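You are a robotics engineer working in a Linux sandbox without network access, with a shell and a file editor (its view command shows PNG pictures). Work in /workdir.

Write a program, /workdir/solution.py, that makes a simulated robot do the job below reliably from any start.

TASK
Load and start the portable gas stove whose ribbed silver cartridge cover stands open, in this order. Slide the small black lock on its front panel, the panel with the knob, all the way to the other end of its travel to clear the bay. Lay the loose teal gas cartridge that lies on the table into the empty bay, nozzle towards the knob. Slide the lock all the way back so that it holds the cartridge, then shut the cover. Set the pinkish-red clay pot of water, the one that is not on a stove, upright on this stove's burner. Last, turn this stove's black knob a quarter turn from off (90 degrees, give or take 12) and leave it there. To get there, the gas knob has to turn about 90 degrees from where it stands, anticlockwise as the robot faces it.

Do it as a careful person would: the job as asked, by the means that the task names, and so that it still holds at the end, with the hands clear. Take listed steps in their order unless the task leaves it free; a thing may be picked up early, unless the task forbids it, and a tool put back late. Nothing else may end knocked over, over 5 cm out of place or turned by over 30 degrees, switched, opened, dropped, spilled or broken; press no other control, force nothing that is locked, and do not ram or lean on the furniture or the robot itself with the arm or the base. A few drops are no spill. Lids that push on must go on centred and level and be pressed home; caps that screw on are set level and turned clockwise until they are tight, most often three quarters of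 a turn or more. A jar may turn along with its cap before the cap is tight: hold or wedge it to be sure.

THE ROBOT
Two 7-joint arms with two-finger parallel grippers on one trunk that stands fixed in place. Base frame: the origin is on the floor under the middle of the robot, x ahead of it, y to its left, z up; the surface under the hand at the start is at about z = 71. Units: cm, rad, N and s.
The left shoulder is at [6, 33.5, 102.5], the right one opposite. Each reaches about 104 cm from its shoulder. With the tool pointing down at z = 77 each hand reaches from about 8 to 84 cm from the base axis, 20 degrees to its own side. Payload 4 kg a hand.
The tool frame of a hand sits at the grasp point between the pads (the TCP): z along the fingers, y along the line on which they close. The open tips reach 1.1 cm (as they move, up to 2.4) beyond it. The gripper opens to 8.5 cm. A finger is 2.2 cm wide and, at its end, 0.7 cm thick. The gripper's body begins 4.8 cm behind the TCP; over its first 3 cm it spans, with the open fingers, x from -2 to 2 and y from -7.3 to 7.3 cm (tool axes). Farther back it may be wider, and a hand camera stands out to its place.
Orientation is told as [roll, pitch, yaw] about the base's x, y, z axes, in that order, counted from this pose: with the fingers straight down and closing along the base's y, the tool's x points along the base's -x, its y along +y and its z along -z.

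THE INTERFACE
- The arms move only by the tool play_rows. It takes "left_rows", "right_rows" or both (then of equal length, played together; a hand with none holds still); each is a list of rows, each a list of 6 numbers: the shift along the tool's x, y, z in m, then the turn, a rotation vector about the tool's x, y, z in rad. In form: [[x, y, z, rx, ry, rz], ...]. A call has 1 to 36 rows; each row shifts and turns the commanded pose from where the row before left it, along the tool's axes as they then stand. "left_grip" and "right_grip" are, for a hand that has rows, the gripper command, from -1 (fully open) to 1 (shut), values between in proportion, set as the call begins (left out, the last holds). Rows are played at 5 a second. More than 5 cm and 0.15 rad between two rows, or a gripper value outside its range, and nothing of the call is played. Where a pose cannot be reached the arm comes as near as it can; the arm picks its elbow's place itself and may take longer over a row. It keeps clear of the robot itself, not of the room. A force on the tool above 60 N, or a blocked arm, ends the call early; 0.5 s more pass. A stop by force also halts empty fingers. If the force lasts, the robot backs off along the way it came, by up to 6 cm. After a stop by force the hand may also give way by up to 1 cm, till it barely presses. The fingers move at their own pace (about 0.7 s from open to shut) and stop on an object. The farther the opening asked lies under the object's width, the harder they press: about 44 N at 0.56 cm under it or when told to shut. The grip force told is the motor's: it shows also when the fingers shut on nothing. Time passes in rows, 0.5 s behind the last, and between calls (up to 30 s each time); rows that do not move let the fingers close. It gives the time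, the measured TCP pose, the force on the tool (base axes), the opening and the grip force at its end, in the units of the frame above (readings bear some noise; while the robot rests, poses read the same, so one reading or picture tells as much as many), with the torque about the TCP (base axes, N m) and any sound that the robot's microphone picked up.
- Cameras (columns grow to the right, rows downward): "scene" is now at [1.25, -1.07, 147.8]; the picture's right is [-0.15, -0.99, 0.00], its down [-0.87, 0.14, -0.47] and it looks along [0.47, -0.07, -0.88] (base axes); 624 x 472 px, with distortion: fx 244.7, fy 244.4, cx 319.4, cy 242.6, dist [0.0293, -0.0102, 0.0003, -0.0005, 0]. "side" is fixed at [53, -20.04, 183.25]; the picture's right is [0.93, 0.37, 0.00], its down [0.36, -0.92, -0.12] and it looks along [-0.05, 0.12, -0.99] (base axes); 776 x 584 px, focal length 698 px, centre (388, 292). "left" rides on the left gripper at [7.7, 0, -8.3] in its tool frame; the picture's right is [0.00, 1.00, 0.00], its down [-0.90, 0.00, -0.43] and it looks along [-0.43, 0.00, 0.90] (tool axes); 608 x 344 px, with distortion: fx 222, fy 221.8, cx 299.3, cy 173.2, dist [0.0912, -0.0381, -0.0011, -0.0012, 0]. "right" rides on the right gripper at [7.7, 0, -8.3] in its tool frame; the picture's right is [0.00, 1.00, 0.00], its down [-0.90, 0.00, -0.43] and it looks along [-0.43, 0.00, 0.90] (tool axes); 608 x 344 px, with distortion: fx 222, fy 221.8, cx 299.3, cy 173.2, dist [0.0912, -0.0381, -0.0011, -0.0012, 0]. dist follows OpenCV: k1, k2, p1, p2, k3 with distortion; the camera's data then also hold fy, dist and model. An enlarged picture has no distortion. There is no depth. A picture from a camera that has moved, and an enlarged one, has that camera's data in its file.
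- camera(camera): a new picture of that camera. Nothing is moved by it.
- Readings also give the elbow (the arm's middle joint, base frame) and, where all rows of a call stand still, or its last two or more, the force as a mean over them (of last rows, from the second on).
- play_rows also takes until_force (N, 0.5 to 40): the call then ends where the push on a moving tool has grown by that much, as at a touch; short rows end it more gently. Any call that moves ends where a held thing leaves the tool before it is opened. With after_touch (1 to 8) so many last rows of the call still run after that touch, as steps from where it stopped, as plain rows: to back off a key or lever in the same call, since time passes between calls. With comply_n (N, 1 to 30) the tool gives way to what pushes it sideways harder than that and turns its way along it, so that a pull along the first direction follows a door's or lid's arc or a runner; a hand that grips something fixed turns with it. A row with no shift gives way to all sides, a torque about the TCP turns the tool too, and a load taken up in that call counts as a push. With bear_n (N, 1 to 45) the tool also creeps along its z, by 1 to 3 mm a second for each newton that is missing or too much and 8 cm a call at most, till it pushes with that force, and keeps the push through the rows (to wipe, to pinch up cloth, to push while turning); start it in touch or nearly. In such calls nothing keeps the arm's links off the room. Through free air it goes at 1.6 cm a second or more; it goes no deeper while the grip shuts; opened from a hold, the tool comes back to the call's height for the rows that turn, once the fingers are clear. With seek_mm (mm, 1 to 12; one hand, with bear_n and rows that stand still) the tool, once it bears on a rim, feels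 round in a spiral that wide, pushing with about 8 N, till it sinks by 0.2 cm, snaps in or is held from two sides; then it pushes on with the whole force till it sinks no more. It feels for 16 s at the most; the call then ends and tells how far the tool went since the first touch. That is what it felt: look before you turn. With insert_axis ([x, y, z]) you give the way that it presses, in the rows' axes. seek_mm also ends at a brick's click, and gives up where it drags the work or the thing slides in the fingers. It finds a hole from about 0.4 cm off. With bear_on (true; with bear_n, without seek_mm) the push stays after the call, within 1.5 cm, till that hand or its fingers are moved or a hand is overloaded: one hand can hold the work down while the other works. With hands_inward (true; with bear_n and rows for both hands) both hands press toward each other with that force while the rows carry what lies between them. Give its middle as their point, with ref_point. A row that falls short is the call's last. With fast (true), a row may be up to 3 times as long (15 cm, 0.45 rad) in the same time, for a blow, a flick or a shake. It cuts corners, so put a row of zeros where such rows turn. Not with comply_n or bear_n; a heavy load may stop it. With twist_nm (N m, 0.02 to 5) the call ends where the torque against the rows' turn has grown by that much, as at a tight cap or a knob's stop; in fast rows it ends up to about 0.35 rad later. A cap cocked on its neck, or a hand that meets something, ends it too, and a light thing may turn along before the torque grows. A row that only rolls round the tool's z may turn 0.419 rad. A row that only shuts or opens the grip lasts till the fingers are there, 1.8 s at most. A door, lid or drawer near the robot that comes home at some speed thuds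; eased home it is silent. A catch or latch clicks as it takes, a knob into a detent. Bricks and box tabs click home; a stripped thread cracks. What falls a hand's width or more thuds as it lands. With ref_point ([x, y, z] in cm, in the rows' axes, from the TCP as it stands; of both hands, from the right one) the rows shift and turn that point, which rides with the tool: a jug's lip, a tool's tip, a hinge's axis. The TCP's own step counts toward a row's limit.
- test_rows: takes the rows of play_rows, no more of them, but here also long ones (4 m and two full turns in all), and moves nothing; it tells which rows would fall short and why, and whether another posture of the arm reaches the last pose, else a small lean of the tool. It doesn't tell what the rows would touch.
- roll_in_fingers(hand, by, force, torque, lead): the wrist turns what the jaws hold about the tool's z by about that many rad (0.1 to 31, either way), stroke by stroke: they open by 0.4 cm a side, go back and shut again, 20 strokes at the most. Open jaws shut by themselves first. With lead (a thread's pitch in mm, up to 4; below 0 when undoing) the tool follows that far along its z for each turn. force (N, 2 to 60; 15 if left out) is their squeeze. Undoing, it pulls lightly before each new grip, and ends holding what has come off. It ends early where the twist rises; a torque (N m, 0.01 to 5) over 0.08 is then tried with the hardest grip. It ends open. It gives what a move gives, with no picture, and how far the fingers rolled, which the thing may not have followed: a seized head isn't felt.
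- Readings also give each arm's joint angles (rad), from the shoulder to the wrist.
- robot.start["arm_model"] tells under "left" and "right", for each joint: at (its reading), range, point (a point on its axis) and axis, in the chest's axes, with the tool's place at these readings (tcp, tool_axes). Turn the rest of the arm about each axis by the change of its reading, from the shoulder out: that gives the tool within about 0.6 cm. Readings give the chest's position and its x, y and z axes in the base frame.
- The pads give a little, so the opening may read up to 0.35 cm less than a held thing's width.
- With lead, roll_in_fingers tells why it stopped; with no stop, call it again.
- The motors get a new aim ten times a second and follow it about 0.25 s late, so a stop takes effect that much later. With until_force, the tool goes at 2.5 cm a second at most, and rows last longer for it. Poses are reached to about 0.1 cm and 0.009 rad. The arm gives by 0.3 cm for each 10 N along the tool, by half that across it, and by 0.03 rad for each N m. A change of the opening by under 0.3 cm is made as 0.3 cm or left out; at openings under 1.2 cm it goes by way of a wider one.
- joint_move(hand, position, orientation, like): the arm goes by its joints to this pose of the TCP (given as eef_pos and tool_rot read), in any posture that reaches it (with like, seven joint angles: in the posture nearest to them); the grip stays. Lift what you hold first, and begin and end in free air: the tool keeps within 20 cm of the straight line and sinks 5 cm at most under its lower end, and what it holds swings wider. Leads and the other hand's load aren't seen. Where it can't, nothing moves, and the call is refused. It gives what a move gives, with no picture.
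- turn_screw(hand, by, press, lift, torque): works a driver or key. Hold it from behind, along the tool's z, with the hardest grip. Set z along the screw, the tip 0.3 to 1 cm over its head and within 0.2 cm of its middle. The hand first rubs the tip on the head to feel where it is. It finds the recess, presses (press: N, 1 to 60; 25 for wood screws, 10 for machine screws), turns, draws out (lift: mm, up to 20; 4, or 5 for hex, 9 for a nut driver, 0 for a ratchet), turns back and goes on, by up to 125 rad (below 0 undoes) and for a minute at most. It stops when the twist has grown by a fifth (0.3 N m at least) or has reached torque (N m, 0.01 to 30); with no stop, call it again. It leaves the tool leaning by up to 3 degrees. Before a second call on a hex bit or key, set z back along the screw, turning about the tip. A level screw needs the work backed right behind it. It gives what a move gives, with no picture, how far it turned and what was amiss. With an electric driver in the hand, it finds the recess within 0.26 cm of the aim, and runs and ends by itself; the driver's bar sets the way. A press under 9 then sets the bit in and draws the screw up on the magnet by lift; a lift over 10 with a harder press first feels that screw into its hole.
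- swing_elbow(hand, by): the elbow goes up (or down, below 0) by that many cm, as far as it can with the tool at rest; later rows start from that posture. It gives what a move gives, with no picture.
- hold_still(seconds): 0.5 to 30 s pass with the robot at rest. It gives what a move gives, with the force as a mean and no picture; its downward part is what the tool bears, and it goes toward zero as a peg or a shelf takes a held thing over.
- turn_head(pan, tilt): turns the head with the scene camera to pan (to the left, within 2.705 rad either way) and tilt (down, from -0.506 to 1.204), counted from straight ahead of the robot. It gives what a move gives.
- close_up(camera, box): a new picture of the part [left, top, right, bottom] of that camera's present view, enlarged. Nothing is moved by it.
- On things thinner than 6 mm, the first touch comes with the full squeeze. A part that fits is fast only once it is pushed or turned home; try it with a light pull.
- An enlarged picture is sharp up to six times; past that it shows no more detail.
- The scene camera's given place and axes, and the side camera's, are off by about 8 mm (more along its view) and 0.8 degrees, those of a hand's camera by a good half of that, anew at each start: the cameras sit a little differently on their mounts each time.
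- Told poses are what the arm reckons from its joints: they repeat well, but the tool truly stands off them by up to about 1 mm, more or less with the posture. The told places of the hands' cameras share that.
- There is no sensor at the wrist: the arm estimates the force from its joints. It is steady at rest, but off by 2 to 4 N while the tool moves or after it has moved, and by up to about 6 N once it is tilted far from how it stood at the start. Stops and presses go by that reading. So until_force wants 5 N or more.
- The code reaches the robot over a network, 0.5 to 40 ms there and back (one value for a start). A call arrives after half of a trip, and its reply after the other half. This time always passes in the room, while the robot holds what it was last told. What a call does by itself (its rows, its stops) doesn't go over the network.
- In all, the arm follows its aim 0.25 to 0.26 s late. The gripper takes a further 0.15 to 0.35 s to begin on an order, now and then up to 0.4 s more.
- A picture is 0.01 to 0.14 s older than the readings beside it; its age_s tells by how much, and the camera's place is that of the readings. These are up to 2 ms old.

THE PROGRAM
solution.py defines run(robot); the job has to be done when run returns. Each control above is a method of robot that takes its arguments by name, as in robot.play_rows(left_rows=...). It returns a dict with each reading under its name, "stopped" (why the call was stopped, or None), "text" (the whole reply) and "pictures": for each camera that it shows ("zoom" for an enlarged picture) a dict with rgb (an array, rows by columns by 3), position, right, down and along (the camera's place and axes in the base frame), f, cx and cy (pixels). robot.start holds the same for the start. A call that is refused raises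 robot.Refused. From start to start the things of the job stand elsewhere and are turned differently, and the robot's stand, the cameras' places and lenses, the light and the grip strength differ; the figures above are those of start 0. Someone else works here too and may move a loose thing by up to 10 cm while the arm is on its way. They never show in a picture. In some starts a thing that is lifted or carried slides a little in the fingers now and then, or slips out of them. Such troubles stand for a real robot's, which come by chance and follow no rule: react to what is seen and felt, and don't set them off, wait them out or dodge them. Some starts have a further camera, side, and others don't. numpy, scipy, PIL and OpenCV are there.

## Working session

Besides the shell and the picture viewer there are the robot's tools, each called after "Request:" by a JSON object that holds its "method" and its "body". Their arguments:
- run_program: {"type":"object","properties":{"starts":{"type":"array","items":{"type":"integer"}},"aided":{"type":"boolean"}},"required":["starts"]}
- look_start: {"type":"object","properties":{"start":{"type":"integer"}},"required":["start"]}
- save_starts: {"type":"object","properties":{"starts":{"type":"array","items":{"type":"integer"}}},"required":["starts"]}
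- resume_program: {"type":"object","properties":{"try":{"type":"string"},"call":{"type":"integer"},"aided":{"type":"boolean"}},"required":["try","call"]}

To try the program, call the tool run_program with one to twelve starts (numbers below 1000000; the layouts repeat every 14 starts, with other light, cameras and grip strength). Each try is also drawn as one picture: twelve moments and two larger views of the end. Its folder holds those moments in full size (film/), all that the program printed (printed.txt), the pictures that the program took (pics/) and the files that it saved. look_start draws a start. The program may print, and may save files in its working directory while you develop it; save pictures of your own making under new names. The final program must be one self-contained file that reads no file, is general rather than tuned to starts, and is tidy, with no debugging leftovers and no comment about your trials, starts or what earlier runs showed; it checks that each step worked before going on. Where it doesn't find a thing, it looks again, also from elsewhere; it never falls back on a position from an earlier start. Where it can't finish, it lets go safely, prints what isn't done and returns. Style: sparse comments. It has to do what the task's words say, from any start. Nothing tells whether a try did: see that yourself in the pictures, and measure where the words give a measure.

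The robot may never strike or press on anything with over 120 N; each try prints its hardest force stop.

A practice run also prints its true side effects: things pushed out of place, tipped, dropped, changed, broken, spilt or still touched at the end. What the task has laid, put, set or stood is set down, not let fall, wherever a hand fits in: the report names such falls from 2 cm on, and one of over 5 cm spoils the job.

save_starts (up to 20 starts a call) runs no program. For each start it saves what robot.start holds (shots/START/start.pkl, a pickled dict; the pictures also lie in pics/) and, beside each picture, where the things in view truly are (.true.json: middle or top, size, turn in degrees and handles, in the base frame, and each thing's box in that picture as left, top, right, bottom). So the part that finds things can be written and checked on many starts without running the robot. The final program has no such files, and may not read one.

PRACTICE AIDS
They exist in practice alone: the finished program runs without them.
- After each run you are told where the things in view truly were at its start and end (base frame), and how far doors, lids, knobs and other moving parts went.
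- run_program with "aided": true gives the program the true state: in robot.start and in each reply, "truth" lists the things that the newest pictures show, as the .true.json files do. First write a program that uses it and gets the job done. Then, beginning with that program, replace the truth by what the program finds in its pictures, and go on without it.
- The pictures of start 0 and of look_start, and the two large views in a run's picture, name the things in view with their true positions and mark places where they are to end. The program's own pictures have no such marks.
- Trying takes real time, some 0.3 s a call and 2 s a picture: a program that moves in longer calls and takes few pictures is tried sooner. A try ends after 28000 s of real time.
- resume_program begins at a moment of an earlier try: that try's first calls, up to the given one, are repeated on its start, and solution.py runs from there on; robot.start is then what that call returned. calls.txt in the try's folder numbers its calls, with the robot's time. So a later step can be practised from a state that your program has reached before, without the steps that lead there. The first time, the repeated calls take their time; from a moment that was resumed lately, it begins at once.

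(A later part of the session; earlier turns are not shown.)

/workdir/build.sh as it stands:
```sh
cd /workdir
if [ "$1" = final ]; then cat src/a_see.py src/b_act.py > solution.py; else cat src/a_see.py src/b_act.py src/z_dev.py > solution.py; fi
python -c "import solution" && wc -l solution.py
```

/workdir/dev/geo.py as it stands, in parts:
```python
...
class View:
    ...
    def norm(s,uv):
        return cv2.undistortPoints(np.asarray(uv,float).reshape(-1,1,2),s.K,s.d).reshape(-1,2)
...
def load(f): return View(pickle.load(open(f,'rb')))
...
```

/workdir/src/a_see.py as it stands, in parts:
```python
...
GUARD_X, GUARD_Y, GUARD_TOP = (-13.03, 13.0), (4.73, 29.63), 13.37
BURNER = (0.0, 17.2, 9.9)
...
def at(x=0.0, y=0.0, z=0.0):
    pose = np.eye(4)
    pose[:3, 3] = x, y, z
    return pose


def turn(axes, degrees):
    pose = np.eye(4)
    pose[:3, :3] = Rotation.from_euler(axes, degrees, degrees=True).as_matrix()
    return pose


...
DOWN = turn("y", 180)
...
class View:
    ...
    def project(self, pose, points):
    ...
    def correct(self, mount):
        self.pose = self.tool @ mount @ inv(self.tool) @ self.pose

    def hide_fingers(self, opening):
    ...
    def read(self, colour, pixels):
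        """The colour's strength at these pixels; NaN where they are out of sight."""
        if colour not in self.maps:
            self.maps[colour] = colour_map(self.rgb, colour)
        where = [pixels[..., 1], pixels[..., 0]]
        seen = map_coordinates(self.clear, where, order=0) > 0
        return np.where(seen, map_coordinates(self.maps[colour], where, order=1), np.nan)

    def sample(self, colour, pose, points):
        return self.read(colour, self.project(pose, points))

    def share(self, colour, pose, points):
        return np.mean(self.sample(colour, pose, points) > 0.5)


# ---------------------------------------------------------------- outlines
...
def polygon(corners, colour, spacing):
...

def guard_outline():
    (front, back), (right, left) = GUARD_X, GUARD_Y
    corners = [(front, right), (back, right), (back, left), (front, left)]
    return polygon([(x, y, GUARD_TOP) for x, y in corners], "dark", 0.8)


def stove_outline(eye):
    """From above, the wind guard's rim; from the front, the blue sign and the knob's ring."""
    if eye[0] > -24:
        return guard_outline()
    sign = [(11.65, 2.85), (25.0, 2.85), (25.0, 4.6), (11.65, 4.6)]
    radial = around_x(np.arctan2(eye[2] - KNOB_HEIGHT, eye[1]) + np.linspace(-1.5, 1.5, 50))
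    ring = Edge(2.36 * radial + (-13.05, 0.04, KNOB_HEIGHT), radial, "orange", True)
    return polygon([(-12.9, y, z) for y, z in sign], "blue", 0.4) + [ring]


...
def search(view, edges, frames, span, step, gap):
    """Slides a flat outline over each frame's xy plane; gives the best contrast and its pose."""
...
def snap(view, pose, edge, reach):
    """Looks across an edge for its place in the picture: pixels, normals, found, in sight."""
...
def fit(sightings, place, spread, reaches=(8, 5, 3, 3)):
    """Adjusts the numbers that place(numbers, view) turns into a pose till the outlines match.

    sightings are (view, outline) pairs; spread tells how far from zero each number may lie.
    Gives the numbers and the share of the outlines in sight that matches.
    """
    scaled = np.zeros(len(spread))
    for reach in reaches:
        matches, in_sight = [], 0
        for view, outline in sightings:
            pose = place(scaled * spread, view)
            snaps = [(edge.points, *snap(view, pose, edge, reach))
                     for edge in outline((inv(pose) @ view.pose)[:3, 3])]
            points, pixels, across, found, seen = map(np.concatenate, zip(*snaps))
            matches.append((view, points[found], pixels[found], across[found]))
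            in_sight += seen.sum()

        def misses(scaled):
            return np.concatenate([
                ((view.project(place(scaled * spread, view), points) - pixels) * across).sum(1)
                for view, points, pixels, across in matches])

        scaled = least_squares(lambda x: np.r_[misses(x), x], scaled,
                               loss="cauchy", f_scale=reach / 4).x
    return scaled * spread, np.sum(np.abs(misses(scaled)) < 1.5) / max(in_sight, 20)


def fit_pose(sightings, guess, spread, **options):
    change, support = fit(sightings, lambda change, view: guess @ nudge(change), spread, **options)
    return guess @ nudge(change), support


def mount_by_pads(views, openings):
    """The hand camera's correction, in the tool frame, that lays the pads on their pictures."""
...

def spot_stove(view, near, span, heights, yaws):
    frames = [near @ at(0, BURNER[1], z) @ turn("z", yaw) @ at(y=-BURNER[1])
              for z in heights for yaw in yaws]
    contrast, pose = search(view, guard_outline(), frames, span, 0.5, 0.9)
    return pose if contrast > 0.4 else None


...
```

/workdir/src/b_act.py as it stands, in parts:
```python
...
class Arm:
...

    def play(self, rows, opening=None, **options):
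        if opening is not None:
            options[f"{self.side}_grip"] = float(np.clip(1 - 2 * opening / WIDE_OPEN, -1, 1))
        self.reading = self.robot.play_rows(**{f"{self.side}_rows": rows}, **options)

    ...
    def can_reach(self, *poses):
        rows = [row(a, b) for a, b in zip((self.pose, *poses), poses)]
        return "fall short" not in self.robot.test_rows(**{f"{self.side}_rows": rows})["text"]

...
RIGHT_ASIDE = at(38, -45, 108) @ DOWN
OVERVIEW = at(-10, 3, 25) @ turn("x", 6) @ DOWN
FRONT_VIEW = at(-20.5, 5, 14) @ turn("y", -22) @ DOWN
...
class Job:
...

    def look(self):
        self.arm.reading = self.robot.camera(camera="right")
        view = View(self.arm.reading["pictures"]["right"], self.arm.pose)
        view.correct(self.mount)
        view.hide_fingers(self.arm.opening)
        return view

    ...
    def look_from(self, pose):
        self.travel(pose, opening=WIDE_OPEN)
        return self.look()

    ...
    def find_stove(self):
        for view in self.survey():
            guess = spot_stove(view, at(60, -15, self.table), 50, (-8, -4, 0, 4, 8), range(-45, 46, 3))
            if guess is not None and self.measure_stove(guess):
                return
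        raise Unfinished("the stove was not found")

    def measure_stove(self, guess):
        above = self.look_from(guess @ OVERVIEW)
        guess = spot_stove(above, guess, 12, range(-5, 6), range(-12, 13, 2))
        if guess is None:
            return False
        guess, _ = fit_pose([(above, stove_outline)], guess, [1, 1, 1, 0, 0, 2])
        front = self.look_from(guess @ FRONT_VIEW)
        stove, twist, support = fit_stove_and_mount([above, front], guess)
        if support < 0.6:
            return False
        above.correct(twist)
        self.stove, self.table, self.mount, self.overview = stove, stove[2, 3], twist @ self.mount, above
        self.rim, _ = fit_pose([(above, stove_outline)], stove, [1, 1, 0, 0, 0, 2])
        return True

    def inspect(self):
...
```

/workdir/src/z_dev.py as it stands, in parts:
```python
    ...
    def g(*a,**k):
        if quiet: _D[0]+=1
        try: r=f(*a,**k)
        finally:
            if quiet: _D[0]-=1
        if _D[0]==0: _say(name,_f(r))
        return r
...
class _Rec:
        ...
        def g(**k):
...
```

Request:
{"method": "run_program", "body": {"starts": [0], "aided": true}}

```text
start 0: the program crashed; ended at 10 s after 6 calls; force stops 0; side effects: none; picture: runs/011_start0/film.png
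truly, at the start (base frame, cm): cartridge lock middle [43.9, 6.1, 78.2], slid to 4.2 (shut 0.0, open 4.2); gas cartridge middle [52.8, -17.0, 74.2], turned -90.0 degrees; first stove cartridge bay top [51.1, 4.2, 72.9], turned -86.0 degrees; cartridge cover middle [51.8, -4.2, 77.3], turned to 100.0 degrees (shut 0.0, open 100.0); clay pot middle [81.6, -16.5, 74.5], turned -175.0 degrees; first stove burner top [48.7, 21.2, 80.9], turned -86.0 degrees; gas knob middle [36.0, 2.9, 76.1], turned to 0.0 degrees (shut 0.0, open 100.0); wind guard middle [48.7, 21.2, 80.9], turned -86.0 degrees; gas stove middle [49.0, 16.4, 76.0], turned -86.0 degrees; folded hand towel middle [46.1, 43.1, 72.2], its own corners [[36.7, 48.3, 71.3], [36.6, 47.5, 71.9], [35.7, 46.6, 72.4], [37.3, 48.3, 73.0]], 27% lying open
truly, at the end (base frame, cm): cartridge lock middle [43.9, 6.1, 78.2], slid to 4.2 (shut 0.0, open 4.2); gas cartridge middle [52.8, -17.0, 74.2], turned -90.0 degrees; first stove cartridge bay top [51.1, 4.2, 72.9], turned -86.0 degrees; cartridge cover middle [51.8, -4.2, 77.3], turned to 100.0 degrees (shut 0.0, open 100.0); clay pot middle [81.6, -16.5, 74.5], turned -175.0 degrees; first stove burner top [48.7, 21.2, 80.9], turned -86.0 degrees; gas knob middle [36.0, 2.9, 76.1], turned to 0.0 degrees (shut 0.0, open 100.0); wooden pestle middle [48.1, 67.2, 85.1], turned -100.0 degrees; folded hand towel middle [46.1, 43.1, 72.2], its own corners [[36.7, 48.3, 71.3], [36.6, 47.5, 71.9], [35.7, 46.6, 72.4], [37.3, 48.3, 73.0]], 27% lying open; wind guard middle [48.7, 21.2, 80.9], turned -86.0 degrees; wooden mortar middle [46.7, 70.4, 79.4], turned -50.0 degrees
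truly, parts that move: cartridge lock slides from 0 (shut) to 42 (open) mm: 42 at the start, 42 to 42 on the way, 42 at the end; cartridge cover turns from 0 (shut) to 100 (open) degrees: 100 at the start, 100 to 100 on the way, 100 at the end; gas knob turns from 0 (shut) to 100 (open) degrees: 0 at the start, 0 to 0 on the way, 0 at the end
Traceback (most recent call last):
  File "solution.py", line 972, in run
    try: _run(rec)
         ~~~~^^^^^
  File "solution.py", line 914, in run
    steps[0][1]()
    ~~~~~~~~~~~^^
  File "solution.py", line 938, in g
    try: r=f(*a,**k)
           ~^^^^^^^^
  File "solution.py", line 624, in prepare
    self.calibrate()
    ~~~~~~~~~~~~~~^^
  File "solution.py", line 938, in g
    try: r=f(*a,**k)
           ~^^^^^^^^
  File "solution.py", line 584, in calibrate
    views.append(View(self.arm.reading["pictures"]["right"], self.arm.pose))
                                                             ^^^^^^^^^^^^^
  File "solution.py", line 455, in pose
    angles = np.degrees(self.reading[f"{self.side}_tool_rot"])
                        ~~~~~~~~~~~~^^^^^^^^^^^^^^^^^^^^^^^^^
KeyError: 'right_tool_rot'
```

```bash
cd /workdir; python -c "
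import pickle
c=pickle.load(open('runs/011_start0/calls.pkl','rb'))
for n,k,d in c: print(n,[x for x in d.keys()], list(d.get('pictures',{}).keys()))
print(c[-1][2]['text']); print({k:v for k,v in c[-1][2]['pictures']['right'].items() if k!='rgb'})
print(c[-2][2]['text'])
"; cat runs/011_start0/log.txt
```

```text
start ['stopped', 'text', 'clock', 'left_eef_pos', 'left_tool_rot', 'left_contact_force', 'left_moment', 'left_gripper_width', 'left_grip_force', 'left_joint angles', 'left_elbow', 'right_eef_pos', 'right_tool_rot', 'right_contact_force', 'right_moment', 'right_gripper_width', 'right_grip_force', 'right_joint angles', 'right_elbow', 'chest position', 'chest axes', 'head pan, tilt', 'truth', 'pictures', 'arm_model'] ['scene', 'right', 'left', 'side']
play_rows ['stopped', 'text', 'clock', 'left_eef_pos', 'left_tool_rot', 'left_contact_force', 'left_moment', 'left_gripper_width', 'left_grip_force', 'left_joint angles', 'left_elbow', 'right_eef_pos', 'right_tool_rot', 'right_contact_force', 'right_moment', 'right_gripper_width', 'right_grip_force', 'right_joint angles', 'right_elbow', "left joints allow a turn about the tool's z of", 'chest position', 'chest axes', 'head pan, tilt', 'truth', 'pictures'] []
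turn_head ['stopped', 'text', 'clock', 'left_eef_pos', 'left_tool_rot', 'left_contact_force', 'left_moment', 'left_gripper_width', 'left_grip_force', 'left_joint angles', 'left_elbow', 'right_eef_pos', 'right_tool_rot', 'right_contact_force', 'right_moment', 'right_gripper_width', 'right_grip_force', 'right_joint angles', 'right_elbow', 'chest position', 'chest axes', 'head pan, tilt', 'truth', 'pictures'] []
test_rows ['stopped', 'text', 'every row is in reach', 'truth', 'pictures'] []
play_rows ['stopped', 'text', 'clock', 'left_eef_pos', 'left_tool_rot', 'left_contact_force', 'left_moment', 'left_gripper_width', 'left_grip_force', 'left_joint angles', 'left_elbow', 'right_eef_pos', 'right_tool_rot', 'right_contact_force', 'right_moment', 'right_gripper_width', 'right_grip_force', 'right_joint angles', 'right_elbow', "right joints allow a turn about the tool's z of", 'chest position', 'chest axes', 'head pan, tilt', 'truth', 'pictures'] []
play_rows ['stopped', 'text', 'clock', 'left_eef_pos', 'left_tool_rot', 'left_contact_force', 'left_mean force', 'left_moment', 'left_gripper_width', 'left_grip_force', 'left_joint angles', 'left_elbow', 'right_eef_pos', 'right_tool_rot', 'right_contact_force', 'right_mean force', 'right_moment', 'right_gripper_width', 'right_grip_force', 'right_joint angles', 'right_elbow', "right joints allow a turn about the tool's z of", 'chest position', 'chest axes', 'head pan, tilt', 'truth', 'pictures'] []
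camera ['stopped', 'text', 'taken', 'truth', 'pictures'] ['right']
taken
{'position': array([ 30.26, -44.89, 116.36]), 'right': array([-7.e-04,  1.e+00,  9.e-04]), 'down': array([9.028e-01, 2.000e-04, 4.301e-01]), 'along': array([ 0.4301,  0.0012, -0.9028]), 'f': 222.0, 'cx': 299.3, 'cy': 173.2, 'fy': 221.8, 'dist': array([ 0.0912, -0.0381, -0.0011, -0.0012,  0.    ]), 'model': 'radial', 'age_s': 0.041}
clock: 9.8
left_eef_pos: [35.02, 45.03, 112.04]
left_tool_rot: [0.0, 0.0, 0.0]
left_contact_force: [-0.9, -1.0, -1.0]
left_mean force: [-0.86, -0.95, -1.09]
left_moment: [0.13, -0.07, 0.0]
left_gripper_width: 8.52
left_grip_force: 0.1
left_joint angles: [-1.599, 0.452, -1.773, 1.593, 0.443, 1.639, 2.978]
left_elbow: [4.21, 50.81, 140.6]
right_eef_pos: [37.97, -44.93, 108.01]
right_tool_rot: [0.0, 0.0, 0.0]
right_contact_force: [0.0, 0.0, -0.6]
right_mean force: [-0.1, -0.09, -0.65]
right_moment: [-0.09, -0.11, -0.07]
right_gripper_width: 8.52
right_grip_force: 0.1
right_joint angles: [-1.443, 0.394, -1.508, 1.642, 0.394, 1.48, 3.044]
right_elbow: [6.9, -48.6, 141.61]
right joints allow a turn about the tool's z of: [6.283, -0.698]
chest position: [0.0, -0.0, 102.46]
chest axes: [[1.0, 0.0, 0.0], [0.0, 1.0, 0.0], [0.0, 0.0, 1.0]]
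head pan, tilt: [-0.002, 0.951]
  5.2 #2   turn_head {'pan': 0.0, 'tilt': 0.95}
  9.1 #4   rows 13 {'right_grip': -1.0} [37.97, -44.95, 108.0] F [-0.1, 0.0, -0.7] w 8.52 q [-1.4, 0.4, -1.5, 1.6, 0.4, 1.5, 3.0] 
  9.8 #5   rows 1 {'right_grip': -1.0} [37.97, -44.93, 108.01] F [0.0, 0.0, -0.6] w 8.52 q [-1.4, 0.4, -1.5, 1.6, 0.4, 1.5, 3.0] 
  9.8 #6   camera right lock=4.2 cartridge=([52.8, -17.0, 74.2], -90.0, 90) cover=100.0 pot=([81.6, -16.5, 74.5], -175.0, 0) knob=0.0 guard=([48.7, 21.2, 80.9], -86.0, 0)
```

```bash
cd /workdir; python - <<'E'
import re
p='src/b_act.py'; s=open(p).read()
s=s.replace('''    def look(self):
        self.arm.reading = self.robot.camera(camera="right")
        view = View(self.arm.reading["pictures"]["right"], self.arm.pose)
''','''    def look(self):
        view = self.arm.view()
''')
s=s.replace('''                self.arm.reading = self.robot.camera(camera="right")
                views.append(View(self.arm.reading["pictures"]["right"], self.arm.pose))
''','''                views.append(self.arm.view())
''')
s=s.replace('''    def play(self, rows, opening=None, **options):''','''    def view(self):
        return View(self.robot.camera(camera=self.side)["pictures"][self.side], self.pose)

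    def play(self, rows, opening=None, **options):''')
s=s.replace('''return "fall short" not in self.robot.test_rows(**{f"{self.side}_rows": rows})["text"]''','''return "every row is in reach" in self.robot.test_rows(**{f"{self.side}_rows": rows})["text"]''')
open(p,'w').write(s)
import pickle
c=pickle.load(open('runs/011_start0/calls.pkl','rb'))
print(c[3][2])
E
sh build.sh
```

```text
{'stopped': None, 'text': 'every row is in reach', 'every row is in reach': '', 'truth': [{'name': 'cartridge lock', 'centre': [43.9, 6.1, 78.2], 'handles': [[35.4, 8.4, 76.5]], 'moves': 'slides', 'axis': [0.08, -1.0, 0.0], 'now': 4.2, 'shut_open': [0.0, 4.2]}, {'name': 'gas cartridge', 'centre': [52.8, -17.0, 74.2], 'size': [6.4, 6.4, 20.3], 'yaw': -90.0, 'tilt': 90, 'foot_top_z': [71.0, 77.4]}, {'name': 'first stove cartridge bay', 'top': [51.1, 4.2, 72.9], 'size': [7.2, 21.2], 'yaw': -86.0}, {'name': 'cartridge cover', 'centre': [51.8, -4.2, 77.3], 'handles': [[51.7, -4.5, 75.3]], 'moves': 'turns', 'axis': [1.0, 0.08, 0.0], 'pivot': [50.4, -0.1, 75.2], 'now': 100.0, 'shut_open': [0.0, 100.0]}, {'name': 'clay pot', 'centre': [81.6, -16.5, 74.5], 'size': [22.3, 19.2, 7.1], 'yaw': -175.0, 'tilt': 0, 'foot_top_z': [71.0, 78.1]}, {'name': 'first stove burner', 'top': [48.7, 21.2, 80.9], 'size': [14.0, 14.0], 'yaw': -86.0}, {'name': 'gas knob', 'centre': [36.0, 2.9, 76.1], 'handles': [[35.1, 2.9, 76.1]], 'moves': 'turns', 'axis': [-1.0, -0.08, 0.0], 'pivot': [37.1, 3.0, 76.1], 'now': 0.0, 'shut_open': [0.0, 100.0]}, {'name': 'wooden pestle', 'centre': [48.1, 67.2, 85.1], 'size': [4.6, 4.5, 22.4], 'yaw': -100.0, 'tilt': 49, 'foot_top_z': [75.5, 94.7]}, {'name': 'folded hand towel', 'centre': [46.1, 43.1, 72.2], 'corners': [[55.1, 38.2, 72.2], [55.9, 47.9, 72.1], [36.7, 48.3, 71.3], [36.8, 38.3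, 71.3]], 'top_z': 74.5, 'own_corners': [[36.7, 48.3, 71.3], [36.6, 47.5, 71.9], [35.7, 46.6, 72.4], [37.3, 48.3, 73.0]], 'lies_open': 0.27}, {'name': 'wind guard', 'centre': [48.7, 21.2, 80.9], 'size': [25.0, 26.6, 6.9], 'yaw': -86.0, 'tilt': 0, 'foot_top_z': [77.5, 84.4]}, {'name': 'wooden mortar', 'centre': [46.7, 70.4, 79.4], 'size': [15.6, 15.2, 10.3], 'yaw': -50.0, 'tilt': 0, 'foot_top_z': [74.3, 84.6]}], 'pictures': {}}
975 solution.py
```

Request:
{"method": "run_program", "body": {"starts": [0], "aided": true}}

```text
start 0: the program ran to its end; ended at 137 s after 124 calls; force stops 0; side effects: none; picture: runs/012_start0/film.png
truly, at the start (base frame, cm): cartridge lock middle [43.9, 6.1, 78.2], slid to 4.2 (shut 0.0, open 4.2); gas cartridge middle [52.8, -17.0, 74.2], turned -90.0 degrees; first stove cartridge bay top [51.1, 4.2, 72.9], turned -86.0 degrees; cartridge cover middle [51.8, -4.2, 77.3], turned to 100.0 degrees (shut 0.0, open 100.0); clay pot middle [81.6, -16.5, 74.5], turned -175.0 degrees; first stove burner top [48.7, 21.2, 80.9], turned -86.0 degrees; gas knob middle [36.0, 2.9, 76.1], turned to 0.0 degrees (shut 0.0, open 100.0); wind guard middle [48.7, 21.2, 80.9], turned -86.0 degrees; gas stove middle [49.0, 16.4, 76.0], turned -86.0 degrees; folded hand towel middle [46.1, 43.1, 72.2], its own corners [[36.7, 48.3, 71.3], [36.6, 47.5, 71.9], [35.7, 46.6, 72.4], [37.3, 48.3, 73.0]], 27% lying open
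truly, at the end (base frame, cm): cartridge lock middle [43.6, 9.8, 78.2], slid to 0.41 (shut 0.0, open 4.2); gas cartridge middle [52.8, -17.2, 74.2], turned -90.0 degrees; first stove cartridge bay top [51.1, 4.2, 72.9], turned -86.0 degrees; cartridge cover middle [51.8, -4.2, 77.3], turned to 100.0 degrees (shut 0.0, open 100.0); clay pot middle [81.6, -16.5, 74.5], turned -175.0 degrees; first stove burner top [48.7, 21.2, 80.9], turned -86.0 degrees; gas knob middle [36.0, 2.9, 76.1], turned to 0.0 degrees (shut 0.0, open 100.0); wooden pestle middle [48.1, 67.2, 85.1], turned -100.0 degrees; folded hand towel middle [46.1, 43.1, 72.2], its own corners [[36.7, 48.3, 71.3], [36.6, 47.5, 71.9], [35.7, 46.6, 72.4], [37.3, 48.3, 73.0]], 27% lying open; wind guard middle [48.8, 21.1, 80.9], turned -85.0 degrees; wooden mortar middle [46.7, 70.4, 79.4], turned -50.0 degrees
truly, parts that move: cartridge lock slides from 0 (shut) to 42 (open) mm: 42 at the start, 4.1 to 42 on the way, 4.1 at the end; cartridge cover turns from 0 (shut) to 100 (open) degrees: 100 at the start, 100 to 100 on the way, 100 at the end; gas knob turns from 0 (shut) to 100 (open) degrees: 0 at the start, 0 to 0 on the way, 0 at the end
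Stopped: the cartridge does not lie in the bay. Not done: lay the cartridge in the bay, slide the lock back, shut the cover, set the pot on the burner, turn the knob.
```

```bash
cd /workdir; cut -c1-220 runs/012_start0/log.txt | head -100
```

```text
  5.2 #2   turn_head {'pan': 0.0, 'tilt': 0.95}
  9.1 #4   rows 13 {'right_grip': -1.0} [37.97, -44.95, 108.02] F [-0.1, 0.2, -0.7] w 8.52 q [-1.4, 0.4, -1.5, 1.6, 0.4, 1.5, 3.0] 
  9.8 #5   rows 1 {'right_grip': -1.0} [37.99, -44.94, 108.03] F [0.0, 0.3, -0.8] w 8.52 q [-1.4, 0.4, -1.5, 1.6, 0.4, 1.5, 3.0] 
  9.8 #6   camera right lock=4.2 cartridge=([52.8, -17.0, 74.2], -90.0, 90) cover=100.0 pot=([81.6, -16.5, 74.5], -175.0, 0) knob=0.0 guard=([48.7, 21.2, 80.9], -86.0, 0)
 11.6 #7   rows 1 {'right_grip': 0.4835680751173709} [37.99, -44.94, 108.03] F [-0.1, 0.2, -0.8] w 2.16 q [-1.4, 0.4, -1.5, 1.6, 0.4, 1.5, 3.0] 
 11.6 #8   camera right
 11.6 #8 mount_by_pads ([-0.04 0.11 0.84 | -0.1 -0.0 0.0] 1.00)
 11.6 #8 == calibrate None
 11.6 #9   camera scene
 11.6 #9 search (0.75 [52.78 6.13 67.00 | 0.0 0.0 3.0])
 18.7 #11   rows 21 {'right_grip': -1.0} [42.62, 8.61, 93.93] F [0.7, -1.0, -0.4] w 8.52 q [0.3, 0.8, -1.0, 1.3, 0.6, 1.2, 1.9] 
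 19.6 #12   rows 2  [42.67, 8.64, 92.04] F [1.9, 0.7, 0.5] w 8.52 q [0.3, 0.8, -1.0, 1.4, 0.6, 1.2, 1.9] 
 19.6 #13   camera right
 19.6 #13 search (0.52 [50.94 5.45 70.00 | 0.0 0.0 5.0])
 19.6 #13 fit_pose ([50.90 5.39 70.18 | 0.0 0.0 4.0] 0.66)
 21.8 #15   rows 6 {'right_grip': -1.0} [30.14, 8.88, 94.09] F [2.6, -0.4, -0.2] w 8.52 q [0.7, 0.6, -0.8, 1.7, 0.9, 1.1, 1.3] 
 23.4 #16   rows 5  [30.07, 8.94, 84.13] F [1.3, -0.8, -0.1] w 8.52 q [0.8, 0.7, -0.7, 1.9, 1.1, 0.9, 1.1] 
 23.4 #17   camera right
 23.4 #17 fit_stove_and_mount ([50.88 4.93 70.25 | 0.0 0.0 1.9] [0.00 -0.05 -0.01 | 0.0 -0.6 2.6] 0.60)
 23.4 #17 fit_pose ([50.87 4.92 70.25 | 0.0 0.0 1.6] 0.66)
 23.4 #17 == measure_stove True
 23.4 #17 == find_stove None
 23.4 #17 == prepare None
 23.4 #17 lock_place None
 25.1 #18   rows 5  [30.12, 8.88, 93.26] F [0.6, 1.2, -0.5] w 8.52 q [0.7, 0.6, -0.8, 1.7, 0.9, 1.1, 1.3] 
 26.8 #20   rows 6 {'right_grip': -1.0} [40.73, 7.65, 95.27] F [0.6, -0.5, 0.7] w 8.52 q [0.3, 0.8, -1.0, 1.4, 0.6, 1.2, 1.9] 
 26.8 #21   camera right
 26.8 #21 fit_pose ([50.67 4.50 70.25 | 0.0 0.0 2.0] 0.57)
 27.8 #23   rows 2 {'right_grip': -1.0} [40.87, 7.6, 95.26] F [1.0, -0.9, 0.3] w 8.52 q [0.3, 0.8, -1.0, 1.4, 0.6, 1.2, 1.9] 
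 27.8 #24   camera right
 27.8 #24 search (0.62 [51.02 4.43 70.25 | 0.0 0.0 3.9])
 27.8 #24 fit_pose ([50.49 3.80 70.68 | 0.0 0.0 1.7] 0.55)
 30.0 #26   rows 6 {'right_grip': -1.0} [29.79, 8.23, 93.27] F [1.0, 0.0, -0.7] w 8.52 q [0.8, 0.5, -0.7, 1.8, 0.9, 1.1, 1.3] 
 31.5 #27   rows 5  [29.83, 8.16, 84.6] F [1.5, 0.2, 1.8] w 8.52 q [0.9, 0.7, -0.6, 1.9, 1.0, 0.9, 1.1] 
 31.5 #28   camera right
 31.5 #28 fit_stove_and_mount ([51.16 3.79 70.57 | 0.0 0.0 5.4] [0.00 0.04 -0.01 | 1.1 -0.6 -2.2] 0.81)
 31.5 #28 fit_pose ([51.16 3.81 70.57 | 0.0 0.0 5.2] 0.72)
 31.5 #28 == measure_stove True
 31.5 #28 == inspect None
 31.5 #28 lock_place 5.75
 31.5 #28 lock_place 5.75
 33.3 #29   rows 5  [29.86, 8.16, 93.64] F [0.7, 1.4, -0.6] w 8.52 q [0.8, 0.5, -0.7, 1.8, 0.8, 1.1, 1.3] 
 34.8 #31   rows 5 {'right_grip': 0.3661971830985915} [31.95, 7.81, 93.52] F [1.4, 0.4, 1.2] w 2.64 q [1.0, 0.5, -0.6, 1.9, 1.2, 1.1, 1.0] 
 36.5 #32   rows 6  [32.11, 7.69, 81.26] F [2.8, 0.9, 1.1] w 2.64 q [1.1, 0.8, -0.5, 2.0, 1.5, 1.0, 0.6] 
 39.3 #33   rows 9 {'until_force': 8} [34.44, 8.07, 77.83] F [-3.4, -0.2, 3.5] w 2.69 q [1.0, 0.9, -0.4, 2.0, 1.6, 0.9, 0.5] 
 42.3 #34   rows 9 {'until_force': 14} [34.38, 12.66, 77.52] F [-4.7, -4.7, 2.1] w 2.71 q [1.1, 0.9, -0.4, 1.8, 1.5, 1.0, 0.7] 
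 43.2 #35   rows 2  [34.41, 12.53, 77.52] F [-3.9, 2.5, 0.4] w 2.64 q [1.1, 0.9, -0.4, 1.9, 1.5, 0.9, 0.6] 
 44.5 #36   rows 4  [31.88, 12.06, 81.14] F [1.5, 1.4, 1.8] w 2.64 q [1.1, 0.8, -0.5, 1.9, 1.4, 1.0, 0.7] 
 46.2 #37   rows 6  [31.87, 12.09, 93.62] F [1.7, 2.3, 0.0] w 2.64 q [1.0, 0.6, -0.6, 1.8, 1.2, 1.1, 1.0] 
 48.8 #39   rows 10 {'right_grip': -1.0} [40.97, 5.83, 95.57] F [0.8, -1.5, 0.2] w 8.52 q [0.3, 0.7, -0.9, 1.4, 0.5, 1.2, 2.0] 
 48.8 #40   camera right lock=0.41 guard=([48.8, 21.1, 80.9], -85.0, 0)
 48.8 #40 fit_pose ([51.37 3.82 70.57 | 0.0 0.0 5.8] 0.70)
 48.8 #40 == inspect None
 48.8 #40 lock_place 9.45
 48.8 #40 == slide_lock None
 48.8 #41   camera scene
 48.8 #41 search (0.65 [57.60 -16.60 73.77 | 0.0 0.0 0.0])
 52.3 #43   rows 12 {'right_grip': -1.0} [57.98, -16.54, 93.64] F [-1.7, -1.0, -0.9] w 8.52 q [-0.0, 1.0, -0.8, 0.9, 0.5, 1.7, 2.5] 
 53.2 #44   rows 2  [57.88, -16.58, 93.25] F [-0.9, -0.3, 0.4] w 8.52 q [-0.0, 1.0, -0.8, 0.9, 0.5, 1.7, 2.5] 
 53.2 #45   camera right
 53.2 #45 search (0.67 [54.95 -17.40 73.77 | 0.0 0.0 0.0])
 53.2 #45 fit_pose ([53.01 -17.49 74.27 | 0.0 0.0 179.9] 1.00)
 53.2 #45 == find_cartridge [53.01 -17.49 74.27 | 0.0 0.0 179.9]
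 55.0 #47   rows 5 {'right_grip': -1.0} [60.86, -17.46, 93.59] F [0.0, -1.3, -1.2] w 8.52 q [-0.1, 0.9, -0.8, 1.2, 0.6, 1.4, 2.5] 
 56.3 #48   rows 4  [60.76, -17.44, 85.51] F [0.1, -0.4, 0.0] w 8.52 q [-0.1, 0.9, -0.8, 1.3, 0.7, 1.2, 2.4] 
 56.3 #49   camera right
 56.3 #49 fit_pose ([52.62 -17.22 74.85 | 0.0 0.0 179.5] 1.00)
 56.3 #49 == take_cartridge False
 56.3 #50   camera scene
 56.3 #50 search (0.65 [57.60 -16.60 73.77 | 0.0 0.0 0.0])
 58.3 #51   rows 4  [60.81, -17.48, 93.61] F [1.1, -0.7, -1.6] w 8.52 q [-0.1, 0.9, -0.9, 1.2, 0.6, 1.4, 2.5] 
 60.0 #53   rows 5 {'right_grip': -1.0} [57.93, -16.64, 93.55] F [0.2, 1.0, -0.6] w 8.52 q [-0.0, 1.0, -0.9, 0.9, 0.5, 1.7, 2.5] 
 60.9 #54   rows 2  [57.92, -16.55, 93.26] F [-0.3, 0.3, 0.3] w 8.52 q [-0.0, 1.0, -0.8, 0.9, 0.5, 1.7, 2.5] 
 60.9 #55   camera right
 60.9 #55 search (0.66 [54.95 -17.40 73.77 | 0.0 0.0 0.0])
 60.9 #55 fit_pose ([53.03 -17.47 74.28 | 0.0 0.0 -180.0] 1.00)
 60.9 #55 == find_cartridge [53.03 -17.47 74.28 | 0.0 0.0 -180.0]
 62.7 #57   rows 5 {'right_grip': -1.0} [60.82, -17.52, 93.57] F [0.4, 1.0, -0.8] w 8.52 q [-0.1, 0.9, -0.9, 1.2, 0.6, 1.4, 2.5] 
 64.0 #58   rows 4  [60.9, -17.4, 85.55] F [1.1, -1.7, 0.0] w 8.52 q [-0.1, 0.9, -0.8, 1.3, 0.7, 1.2, 2.4] 
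 64.0 #59   camera right
 64.0 #59 fit_pose ([52.62 -17.21 74.82 | 0.0 0.0 179.5] 1.00)
 64.0 #59 == take_cartridge False
 64.0 #60   camera scene
 64.0 #60 search (0.65 [57.60 -16.60 73.77 | 0.0 0.0 0.0])
 66.0 #61   rows 4  [60.86, -17.4, 93.62] F [-0.3, 0.2, -0.1] w 8.52 q [-0.1, 0.9, -0.8, 1.2, 0.6, 1.4, 2.5] 
 67.6 #63   rows 5 {'right_grip': -1.0} [57.97, -16.61, 93.56] F [-0.9, -1.2, -1.7] w 8.52 q [-0.0, 1.0, -0.8, 0.9, 0.5, 1.7, 2.5] 
 68.5 #64   rows 2  [57.89, -16.65, 93.23] F [-0.8, -1.2, -1.5] w 8.52 q [-0.0, 1.0, -0.8, 0.9, 0.5, 1.7, 2.5] 
 68.5 #65   camera right
 68.5 #65 search (0.66 [54.95 -17.40 73.77 | 0.0 0.0 0.0])
 68.5 #65 fit_pose ([53.03 -17.47 74.30 | 0.0 0.0 179.9] 1.00)
 68.5 #65 == find_cartridge [53.03 -17.47 74.30 | 0.0 0.0 179.9]
 70.2 #67   rows 5 {'right_grip': -1.0} [60.86, -17.49, 93.6] F [0.3, 0.8, -0.2] w 8.52 q [-0.1, 0.8, -0.8, 1.2, 0.6, 1.4, 2.5] 
 71.6 #68   rows 4  [60.77, -17.46, 85.56] F [1.1, -0.9, 0.5] w 8.52 q [-0.1, 0.9, -0.8, 1.3, 0.7, 1.2, 2.4] 
 71.6 #69   camera right
 71.6 #69 fit_pose ([52.59 -17.22 74.85 | 0.0 0.0 179.5] 1.00)
 71.6 #69 == take_cartridge False
 71.6 #70   camera scene
 71.6 #70 search (0.65 [57.60 -16.60 73.77 | 0.0 0.0 0.0])
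 73.5 #71   rows 4  [60.85, -17.48, 93.58] F [0.2, 0.1, -2.0] w 8.52 q [-0.1, 0.9, -0.9, 1.2, 0.6, 1.4, 2.5] 
 75.1 #73   rows 5 {'right_grip': -1.0} [57.89, -16.55, 93.55] F [0.2, -1.2, -1.3] w 8.52 q [-0.0, 1.0, -0.8, 0.9, 0.5, 1.7, 2.5] 
```

```bash
cd /workdir; cat dev/m2.py | head -60; cat > dev/r.py <<'E'
import pickle,glob,sys,json,time,importlib.util,numpy as np,cv2
from numpy.linalg import inv,norm
from PIL import Image
from scipy.spatial.transform import Rotation as Rot
exec(open('/workdir/src/a_see.py').read()); exec(open('/workdir/src/b_act.py').read())
np.set_printoptions(precision=2,suppress=True,linewidth=170)
def vec(M): return np.r_[M[:3,3],Rot.from_matrix(M[:3,:3]).as_euler('xyz',degrees=True)]
class Run:
    def __init__(s,tag):
        s.dir=sorted(glob.glob(f'/workdir/runs/{tag}*'))[0]; s.calls=pickle.load(open(s.dir+'/calls.pkl','rb'))
        s.cams=[i for i,(n,k,d) in enumerate(s.calls) if n=='camera' and k['camera']=='right']
    def reading(s,i):
        while 'right_tool_rot' not in s.calls[i][2]: i-=1
        return s.calls[i][2]
    def tool(s,i):
        r=s.reading(i); return at(*r['right_eef_pos'])@turn('xyz',np.degrees(r['right_tool_rot']))@DOWN
    def opening(s,i): return s.reading(i)['right_gripper_width']
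    def raw(s,i):
        p=s.calls[i][2]['pictures']; return View(list(p.values())[0],s.tool(i))
    def view(s,i,mount=None):
        v=s.raw(i); v.correct(np.eye(4) if mount is None else mount); v.hide_fingers(s.opening(i)); return v
    def mount(s):
        a,b=s.cams[:2]; return mount_by_pads([s.raw(a),s.raw(b)],[s.opening(a),s.opening(b)])[0]
    def truth(s,i,name):
        for j in list(range(i,-1,-1))+list(range(i,len(s.calls))):
            for o in s.calls[j][2].get('truth') or []:
                if o['name']==name: return o
    def stove(s,i=0):
        c=s.truth(i,'cartridge cover'); g=s.truth(i,'wind guard')['centre']; yaw=np.degrees(np.arcsin(c['axis'][1]))
        b=s.truth(i,'first stove cartridge bay')['top']; yaw=np.degrees(np.arctan2(g[1]-b[1],g[0]-b[0]))-90-np.degrees(np.arctan2(1.06,17.2))
        return at(g[0],g[1],g[2]-9.9)@turn('z',yaw)@at(y=-17.2)
def draw(v,pose=None,outline=None,k=2,im=None):
    if im is None:
        im=cv2.resize(v.rgb,None,fx=k,fy=k,interpolation=cv2.INTER_CUBIC); im=(255*(im/255)**.7).astype(np.uint8)
        c=cv2.resize(v.clear,None,fx=k,fy=k); im[cv2.Canny(c*255,10,20)>0]=(255,0,255)
    if pose is None: return im
    for e in outline((inv(pose)@v.pose)[:3,3]):
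        q,n,f,seen=snap(v,pose,e,3); p=v.project(pose,e.points)
        for a,b,ff,ss in zip(p,q,f,seen):
            if ss: cv2.circle(im,tuple(np.int32(((a+.5)*k-.5)*16)),20,(0,255,0) if ff and norm(a-b)<1.5 else (255,255,0) if ff else (255,0,0),-1,cv2.LINE_AA,4)
    return im
def show(ims,cols=1,out='/tmp/a.png',w=None):
    if w: ims=[cv2.resize(i,(w,int(i.shape[0]*w/i.shape[1])),interpolation=cv2.INTER_AREA) for i in ims]
    H=max(i.shape[0] for i in ims);W=max(i.shape[1] for i in ims)
    M=np.zeros((H*((len(ims)+cols-1)//cols),W*cols,3),np.uint8)
    for j,i in enumerate(ims): M[j//cols*H:j//cols*H+i.shape[0],j%cols*W:j%cols*W+i.shape[1]]=i
    Image.fromarray(M).save(out)
E
cat > /tmp/x.py <<'E'
exec(open('/workdir/dev/r.py').read())
r=Run('012'); m=r.mount(); S=r.stove(); print(vec(S),vec(m))
show([draw(r.view(i,m),S,stove_outline) for i in (24,28)])
E
python /tmp/x.py; grep -n "E0" dev/*.py | head
```

```text
exec(open('/workdir/dev/geo.py').read()); exec(open('/workdir/dev/e0.py').read())
np.set_printoptions(precision=3,suppress=True,linewidth=200)
E0=np.array([0.1016, -0.4169, 0.7802, -0.0092, 0.0032, 0.0012])
def L(n,run='004',e=E0):
    v=load(f'/workdir/runs/{run}_start0/{n}.pkl'); v.fix(e); return v
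ms=[];Rs=[]
for s in range(14):
    d=pickle.load(open(f'/workdir/shots/{s}/start.pkl','rb')); v=View(d['pictures']['right']); R=rot_of(d['right_tool_rot'])
    ms.append(R.T@(v.c0-d['right_eef_pos'])); Rs.append(R.T@v.R0)
MP=np.mean(ms,0); MR=Rot.from_matrix(Rs).mean().as_matrix()
def tool(v):
    R=v.R0@MR.T; return v.c0-R@MP,R
def plane(v,f,ra,rb,s=40,gam=.7,tick=1):
    A,Bb=np.meshgrid(np.arange(ra[0]*s,ra[1]*s)/s,np.arange(rb[0]*s,rb[1]*s)/s)
    m=v.proj(f(A.ravel(),Bb.ravel())).reshape(*A.shape,2).astype(np.float32)
    w=cv2.remap(v.rgb,m[...,0],m[...,1],cv2.INTER_CUBIC); w=(255*(w/255)**gam).astype(np.uint8)
    for k in range(ra[0],ra[1]):
        w[::6,(k-ra[0])*s]=(0,255,0)
        if k%tick==0: cv2.putText(w,str(k),((k-ra[0])*s+2,12),0,.4,(255,255,0))
    for k in range(rb[0],rb[1]):
        w[(k-rb[0])*s,::6]=(0,255,0)
        if k%tick==0: cv2.putText(w,str(k),(2,(k-rb[0])*s+12),0,.4,(255,255,0))
    return w
def show(ims,cols,out='/tmp/a.png'):
    H=max(i.shape[0] for i in ims);Wd=max(i.shape[1] for i in ims)
    M=np.zeros((H*((len(ims)+cols-1)//cols),Wd*cols,3),np.uint8)
    for j,i in enumerate(ims): M[(j//cols)*H:(j//cols)*H+i.shape[0],(j%cols)*Wd:(j%cols)*Wd+i.shape[1]]=i
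    cv2.imwrite(out,M[...,::-1])
[50.05  4.05 71.    0.    0.    4.51] [-0.04  0.11  0.84 -0.07 -0.    0.02]
dev/m2.py:3:E0=np.array([0.1016, -0.4169, 0.7802, -0.0092, 0.0032, 0.0012])
dev/m2.py:4:def L(n,run='004',e=E0):
dev/model.py:2:E0=np.array([0.1016, -0.4169, 0.7802, -0.0092, 0.0032, 0.0012])
dev/model.py:3:def L(n,run='004_start0',e=E0):
dev/t1.py:9:E0d=np.r_[E0[:3],np.degrees(E0[3:])]
dev/t2.py:4:    v=V(n,r); v.pose=v.pose@s.nudge(E0d); v.hide_fingers(op); return v
```

View /tmp/a.png

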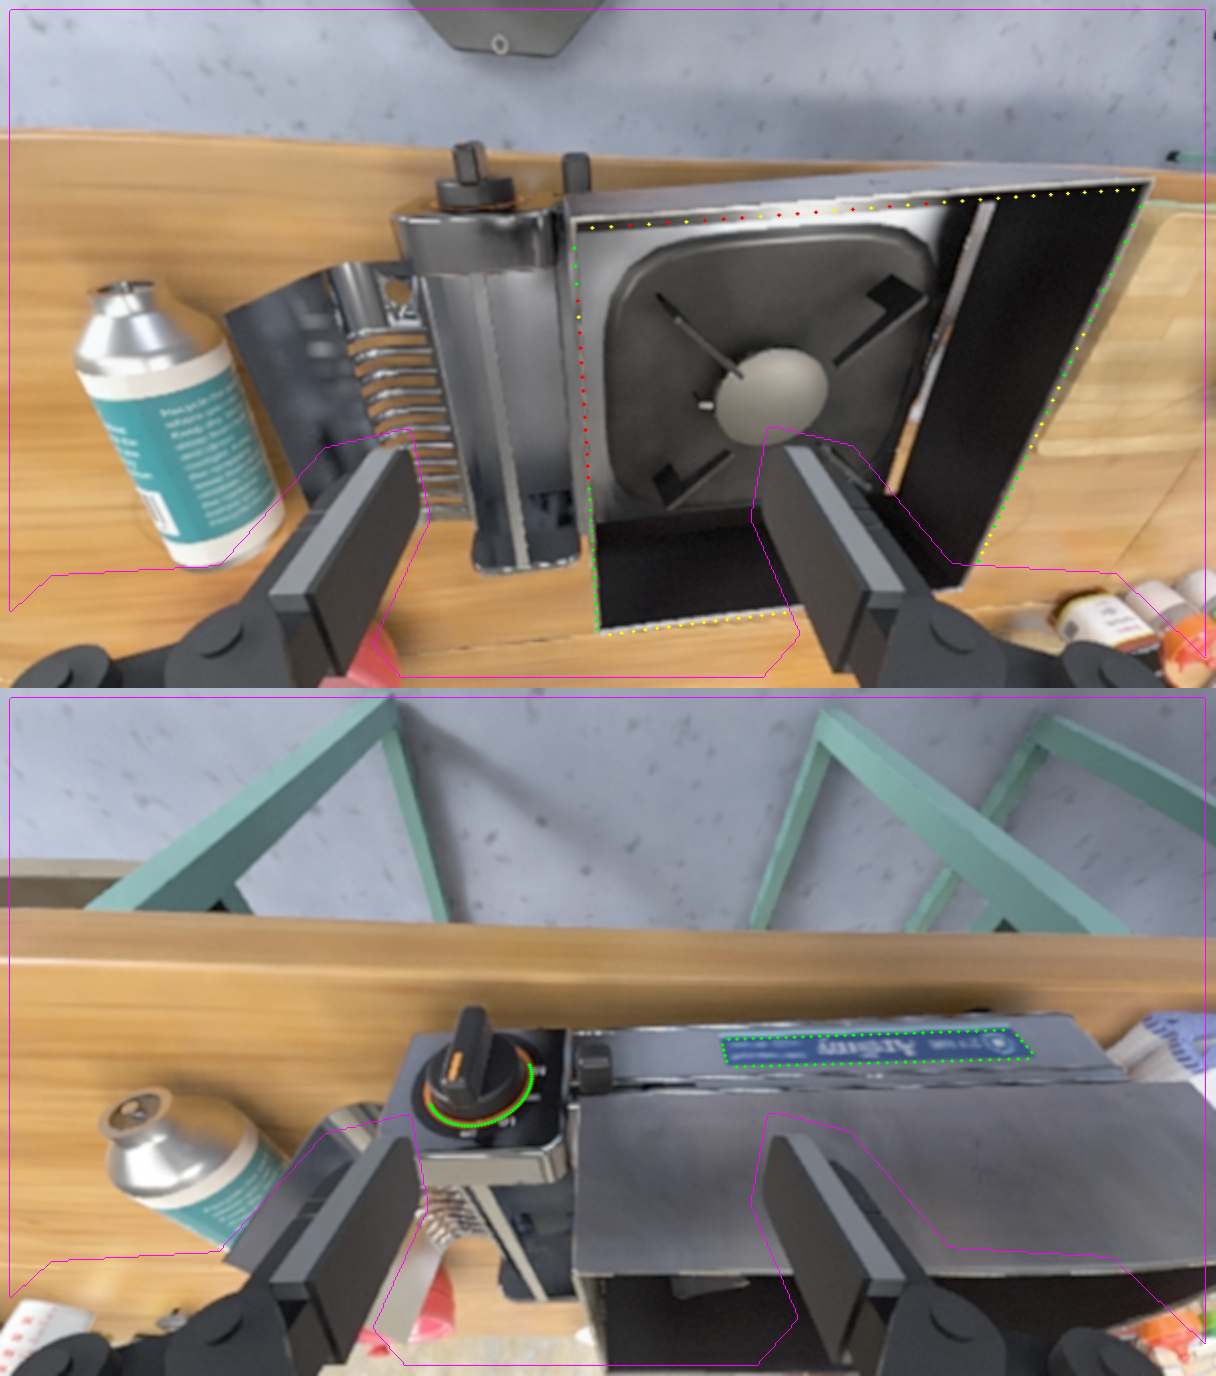

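```bash
cd /workdir; python - <<'E'
p='src/a_see.py'; s=open(p).read()
s=s.replace('''def guard_outline():
    (front, back), (right, left) = GUARD_X, GUARD_Y
    corners = [(front, right), (back, right), (back, left), (front, left)]
    return polygon([(x, y, GUARD_TOP) for x, y in corners], "dark", 0.8)
''','''def guard_outline(eye):
    """The wind guard's rim, where the eye sees the black inside of its walls."""
    (front, rear), (right, left) = GUARD_X, GUARD_Y
    corners = [(front, right), (rear, right), (rear, left), (front, left)]
    edges = polygon([(x, y, GUARD_TOP) for x, y in corners], "dark", 0.6)
    return [edge for edge in edges if (edge.points[0] - eye) @ edge.outward[0] > 2]
''')
s=s.replace('''        return guard_outline()
''','''        return guard_outline(eye)
''')
s=s.replace('''        scaled = least_squares(lambda x: np.r_[misses(x), x], scaled,
                               loss="cauchy", f_scale=reach / 4).x
''','''        soft = reach / 4
        scaled = least_squares(lambda x: np.r_[soft * np.arctan(misses(x) / soft), x], scaled).x
''')
s=s.replace('''def spot_stove(view, near, span, heights, yaws):
    frames = [near @ at(0, BURNER[1], z) @ turn("z", yaw) @ at(y=-BURNER[1])
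              for z in heights for yaw in yaws]
    contrast, pose = search(view, guard_outline(), frames, span, 0.5, 0.9)
''','''def spot_stove(view, near, span, heights, yaws, eye=BURNER):
    frames = [near @ at(0, BURNER[1], z) @ turn("z", yaw) @ at(y=-BURNER[1])
              for z in heights for yaw in yaws]
    contrast, pose = search(view, guard_outline(eye), frames, span, 0.5, 0.9)
''')
s=s.replace('''
    def share(self, colour, pose, points):
        return np.mean(self.sample(colour, pose, points) > 0.5)
''','')
open(p,'w').write(s)
p='src/b_act.py'; s=open(p).read()
s=s.replace('''OVERVIEW = at(-10, 3, 25)''','''GUARD_VIEW = at(-10, 15, 27) @ turn("x", 10) @ DOWN
OVERVIEW = at(-10, 3, 25)''')
s=s.replace('''        above = self.look_from(guess @ OVERVIEW)
        guess = spot_stove(above, guess, 12, range(-5, 6), range(-12, 13, 2))
''','''        above = self.look_from(guess @ GUARD_VIEW)
        guess = spot_stove(above, guess, 12, range(-5, 6), range(-12, 13, 2), eye=(-18, 14, 35))
''')
s=s.replace('''        above.correct(twist)
        self.stove, self.table, self.mount, self.overview = stove, stove[2, 3], twist @ self.mount, above
        self.rim, _ = fit_pose([(above, stove_outline)], stove, [1, 1, 0, 0, 0, 2])
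        return True
''','''        self.stove, self.table, self.mount = stove, stove[2, 3], twist @ self.mount
        self.overview = self.look_from(stove @ OVERVIEW)
        self.rim, _ = fit_pose([(self.overview, stove_outline)], stove, [1, 1, 0, 0, 0, 2])
        return True
''')
s=s.replace("(-8, -4, 0, 4, 8)","(-3, 0, 3)")
open(p,'w').write(s)
E
sh build.sh
```

```text
975 solution.py
```

Request:
{"method": "run_program", "body": {"starts": [0], "aided": true}}

```text
start 0: the program ran to its end; ended at 196 s after 130 calls; force stops 0; side effects: none; picture: runs/013_start0/film.png
truly, at the start (base frame, cm): cartridge lock middle [43.9, 6.1, 78.2], slid to 4.2 (shut 0.0, open 4.2); gas cartridge middle [52.8, -17.0, 74.2], turned -90.0 degrees; first stove cartridge bay top [51.1, 4.2, 72.9], turned -86.0 degrees; cartridge cover middle [51.8, -4.2, 77.3], turned to 100.0 degrees (shut 0.0, open 100.0); clay pot middle [81.6, -16.5, 74.5], turned -175.0 degrees; first stove burner top [48.7, 21.2, 80.9], turned -86.0 degrees; gas knob middle [36.0, 2.9, 76.1], turned to 0.0 degrees (shut 0.0, open 100.0); wind guard middle [48.7, 21.2, 80.9], turned -86.0 degrees; gas stove middle [49.0, 16.4, 76.0], turned -86.0 degrees; folded hand towel middle [46.1, 43.1, 72.2], its own corners [[36.7, 48.3, 71.3], [36.6, 47.5, 71.9], [35.7, 46.6, 72.4], [37.3, 48.3, 73.0]], 27% lying open
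truly, at the end (base frame, cm): cartridge lock middle [43.9, 6.0, 78.2], slid to 4.2 (shut 0.0, open 4.2); gas cartridge middle [51.2, 4.2, 76.2], turned -85.0 degrees; first stove cartridge bay top [51.2, 4.2, 72.9], turned -85.0 degrees; cartridge cover middle [51.2, 2.7, 78.9], turned to -0.0 degrees (shut 0.0, open 100.0); clay pot middle [81.6, -16.5, 74.5], turned -175.0 degrees; first stove burner top [48.7, 21.1, 80.9], turned -85.0 degrees; gas knob middle [36.0, 2.8, 76.1], turned to 0.0 degrees (shut 0.0, open 100.0); wooden pestle middle [48.1, 67.2, 85.1], turned -100.0 degrees; folded hand towel middle [46.1, 43.1, 72.2], its own corners [[36.7, 48.3, 71.3], [36.6, 47.5, 71.9], [35.7, 46.6, 72.4], [37.3, 48.3, 73.0]], 27% lying open; wind guard middle [48.7, 21.1, 80.9], turned -85.0 degrees; wooden mortar middle [46.7, 70.4, 79.4], turned -50.0 degrees
truly, parts that move: cartridge lock slides from 0 (shut) to 42 (open) mm: 42 at the start, -0 to 42 on the way, 42 at the end; cartridge cover turns from 0 (shut) to 100 (open) degrees: 100 at the start, -0 to 100 on the way, -0 at the end; gas knob turns from 0 (shut) to 100 (open) degrees: 0 at the start, 0 to 0 on the way, 0 at the end
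Stopped: the cover is not shut. Not done: shut the cover, set the pot on the burner, turn the knob.
```

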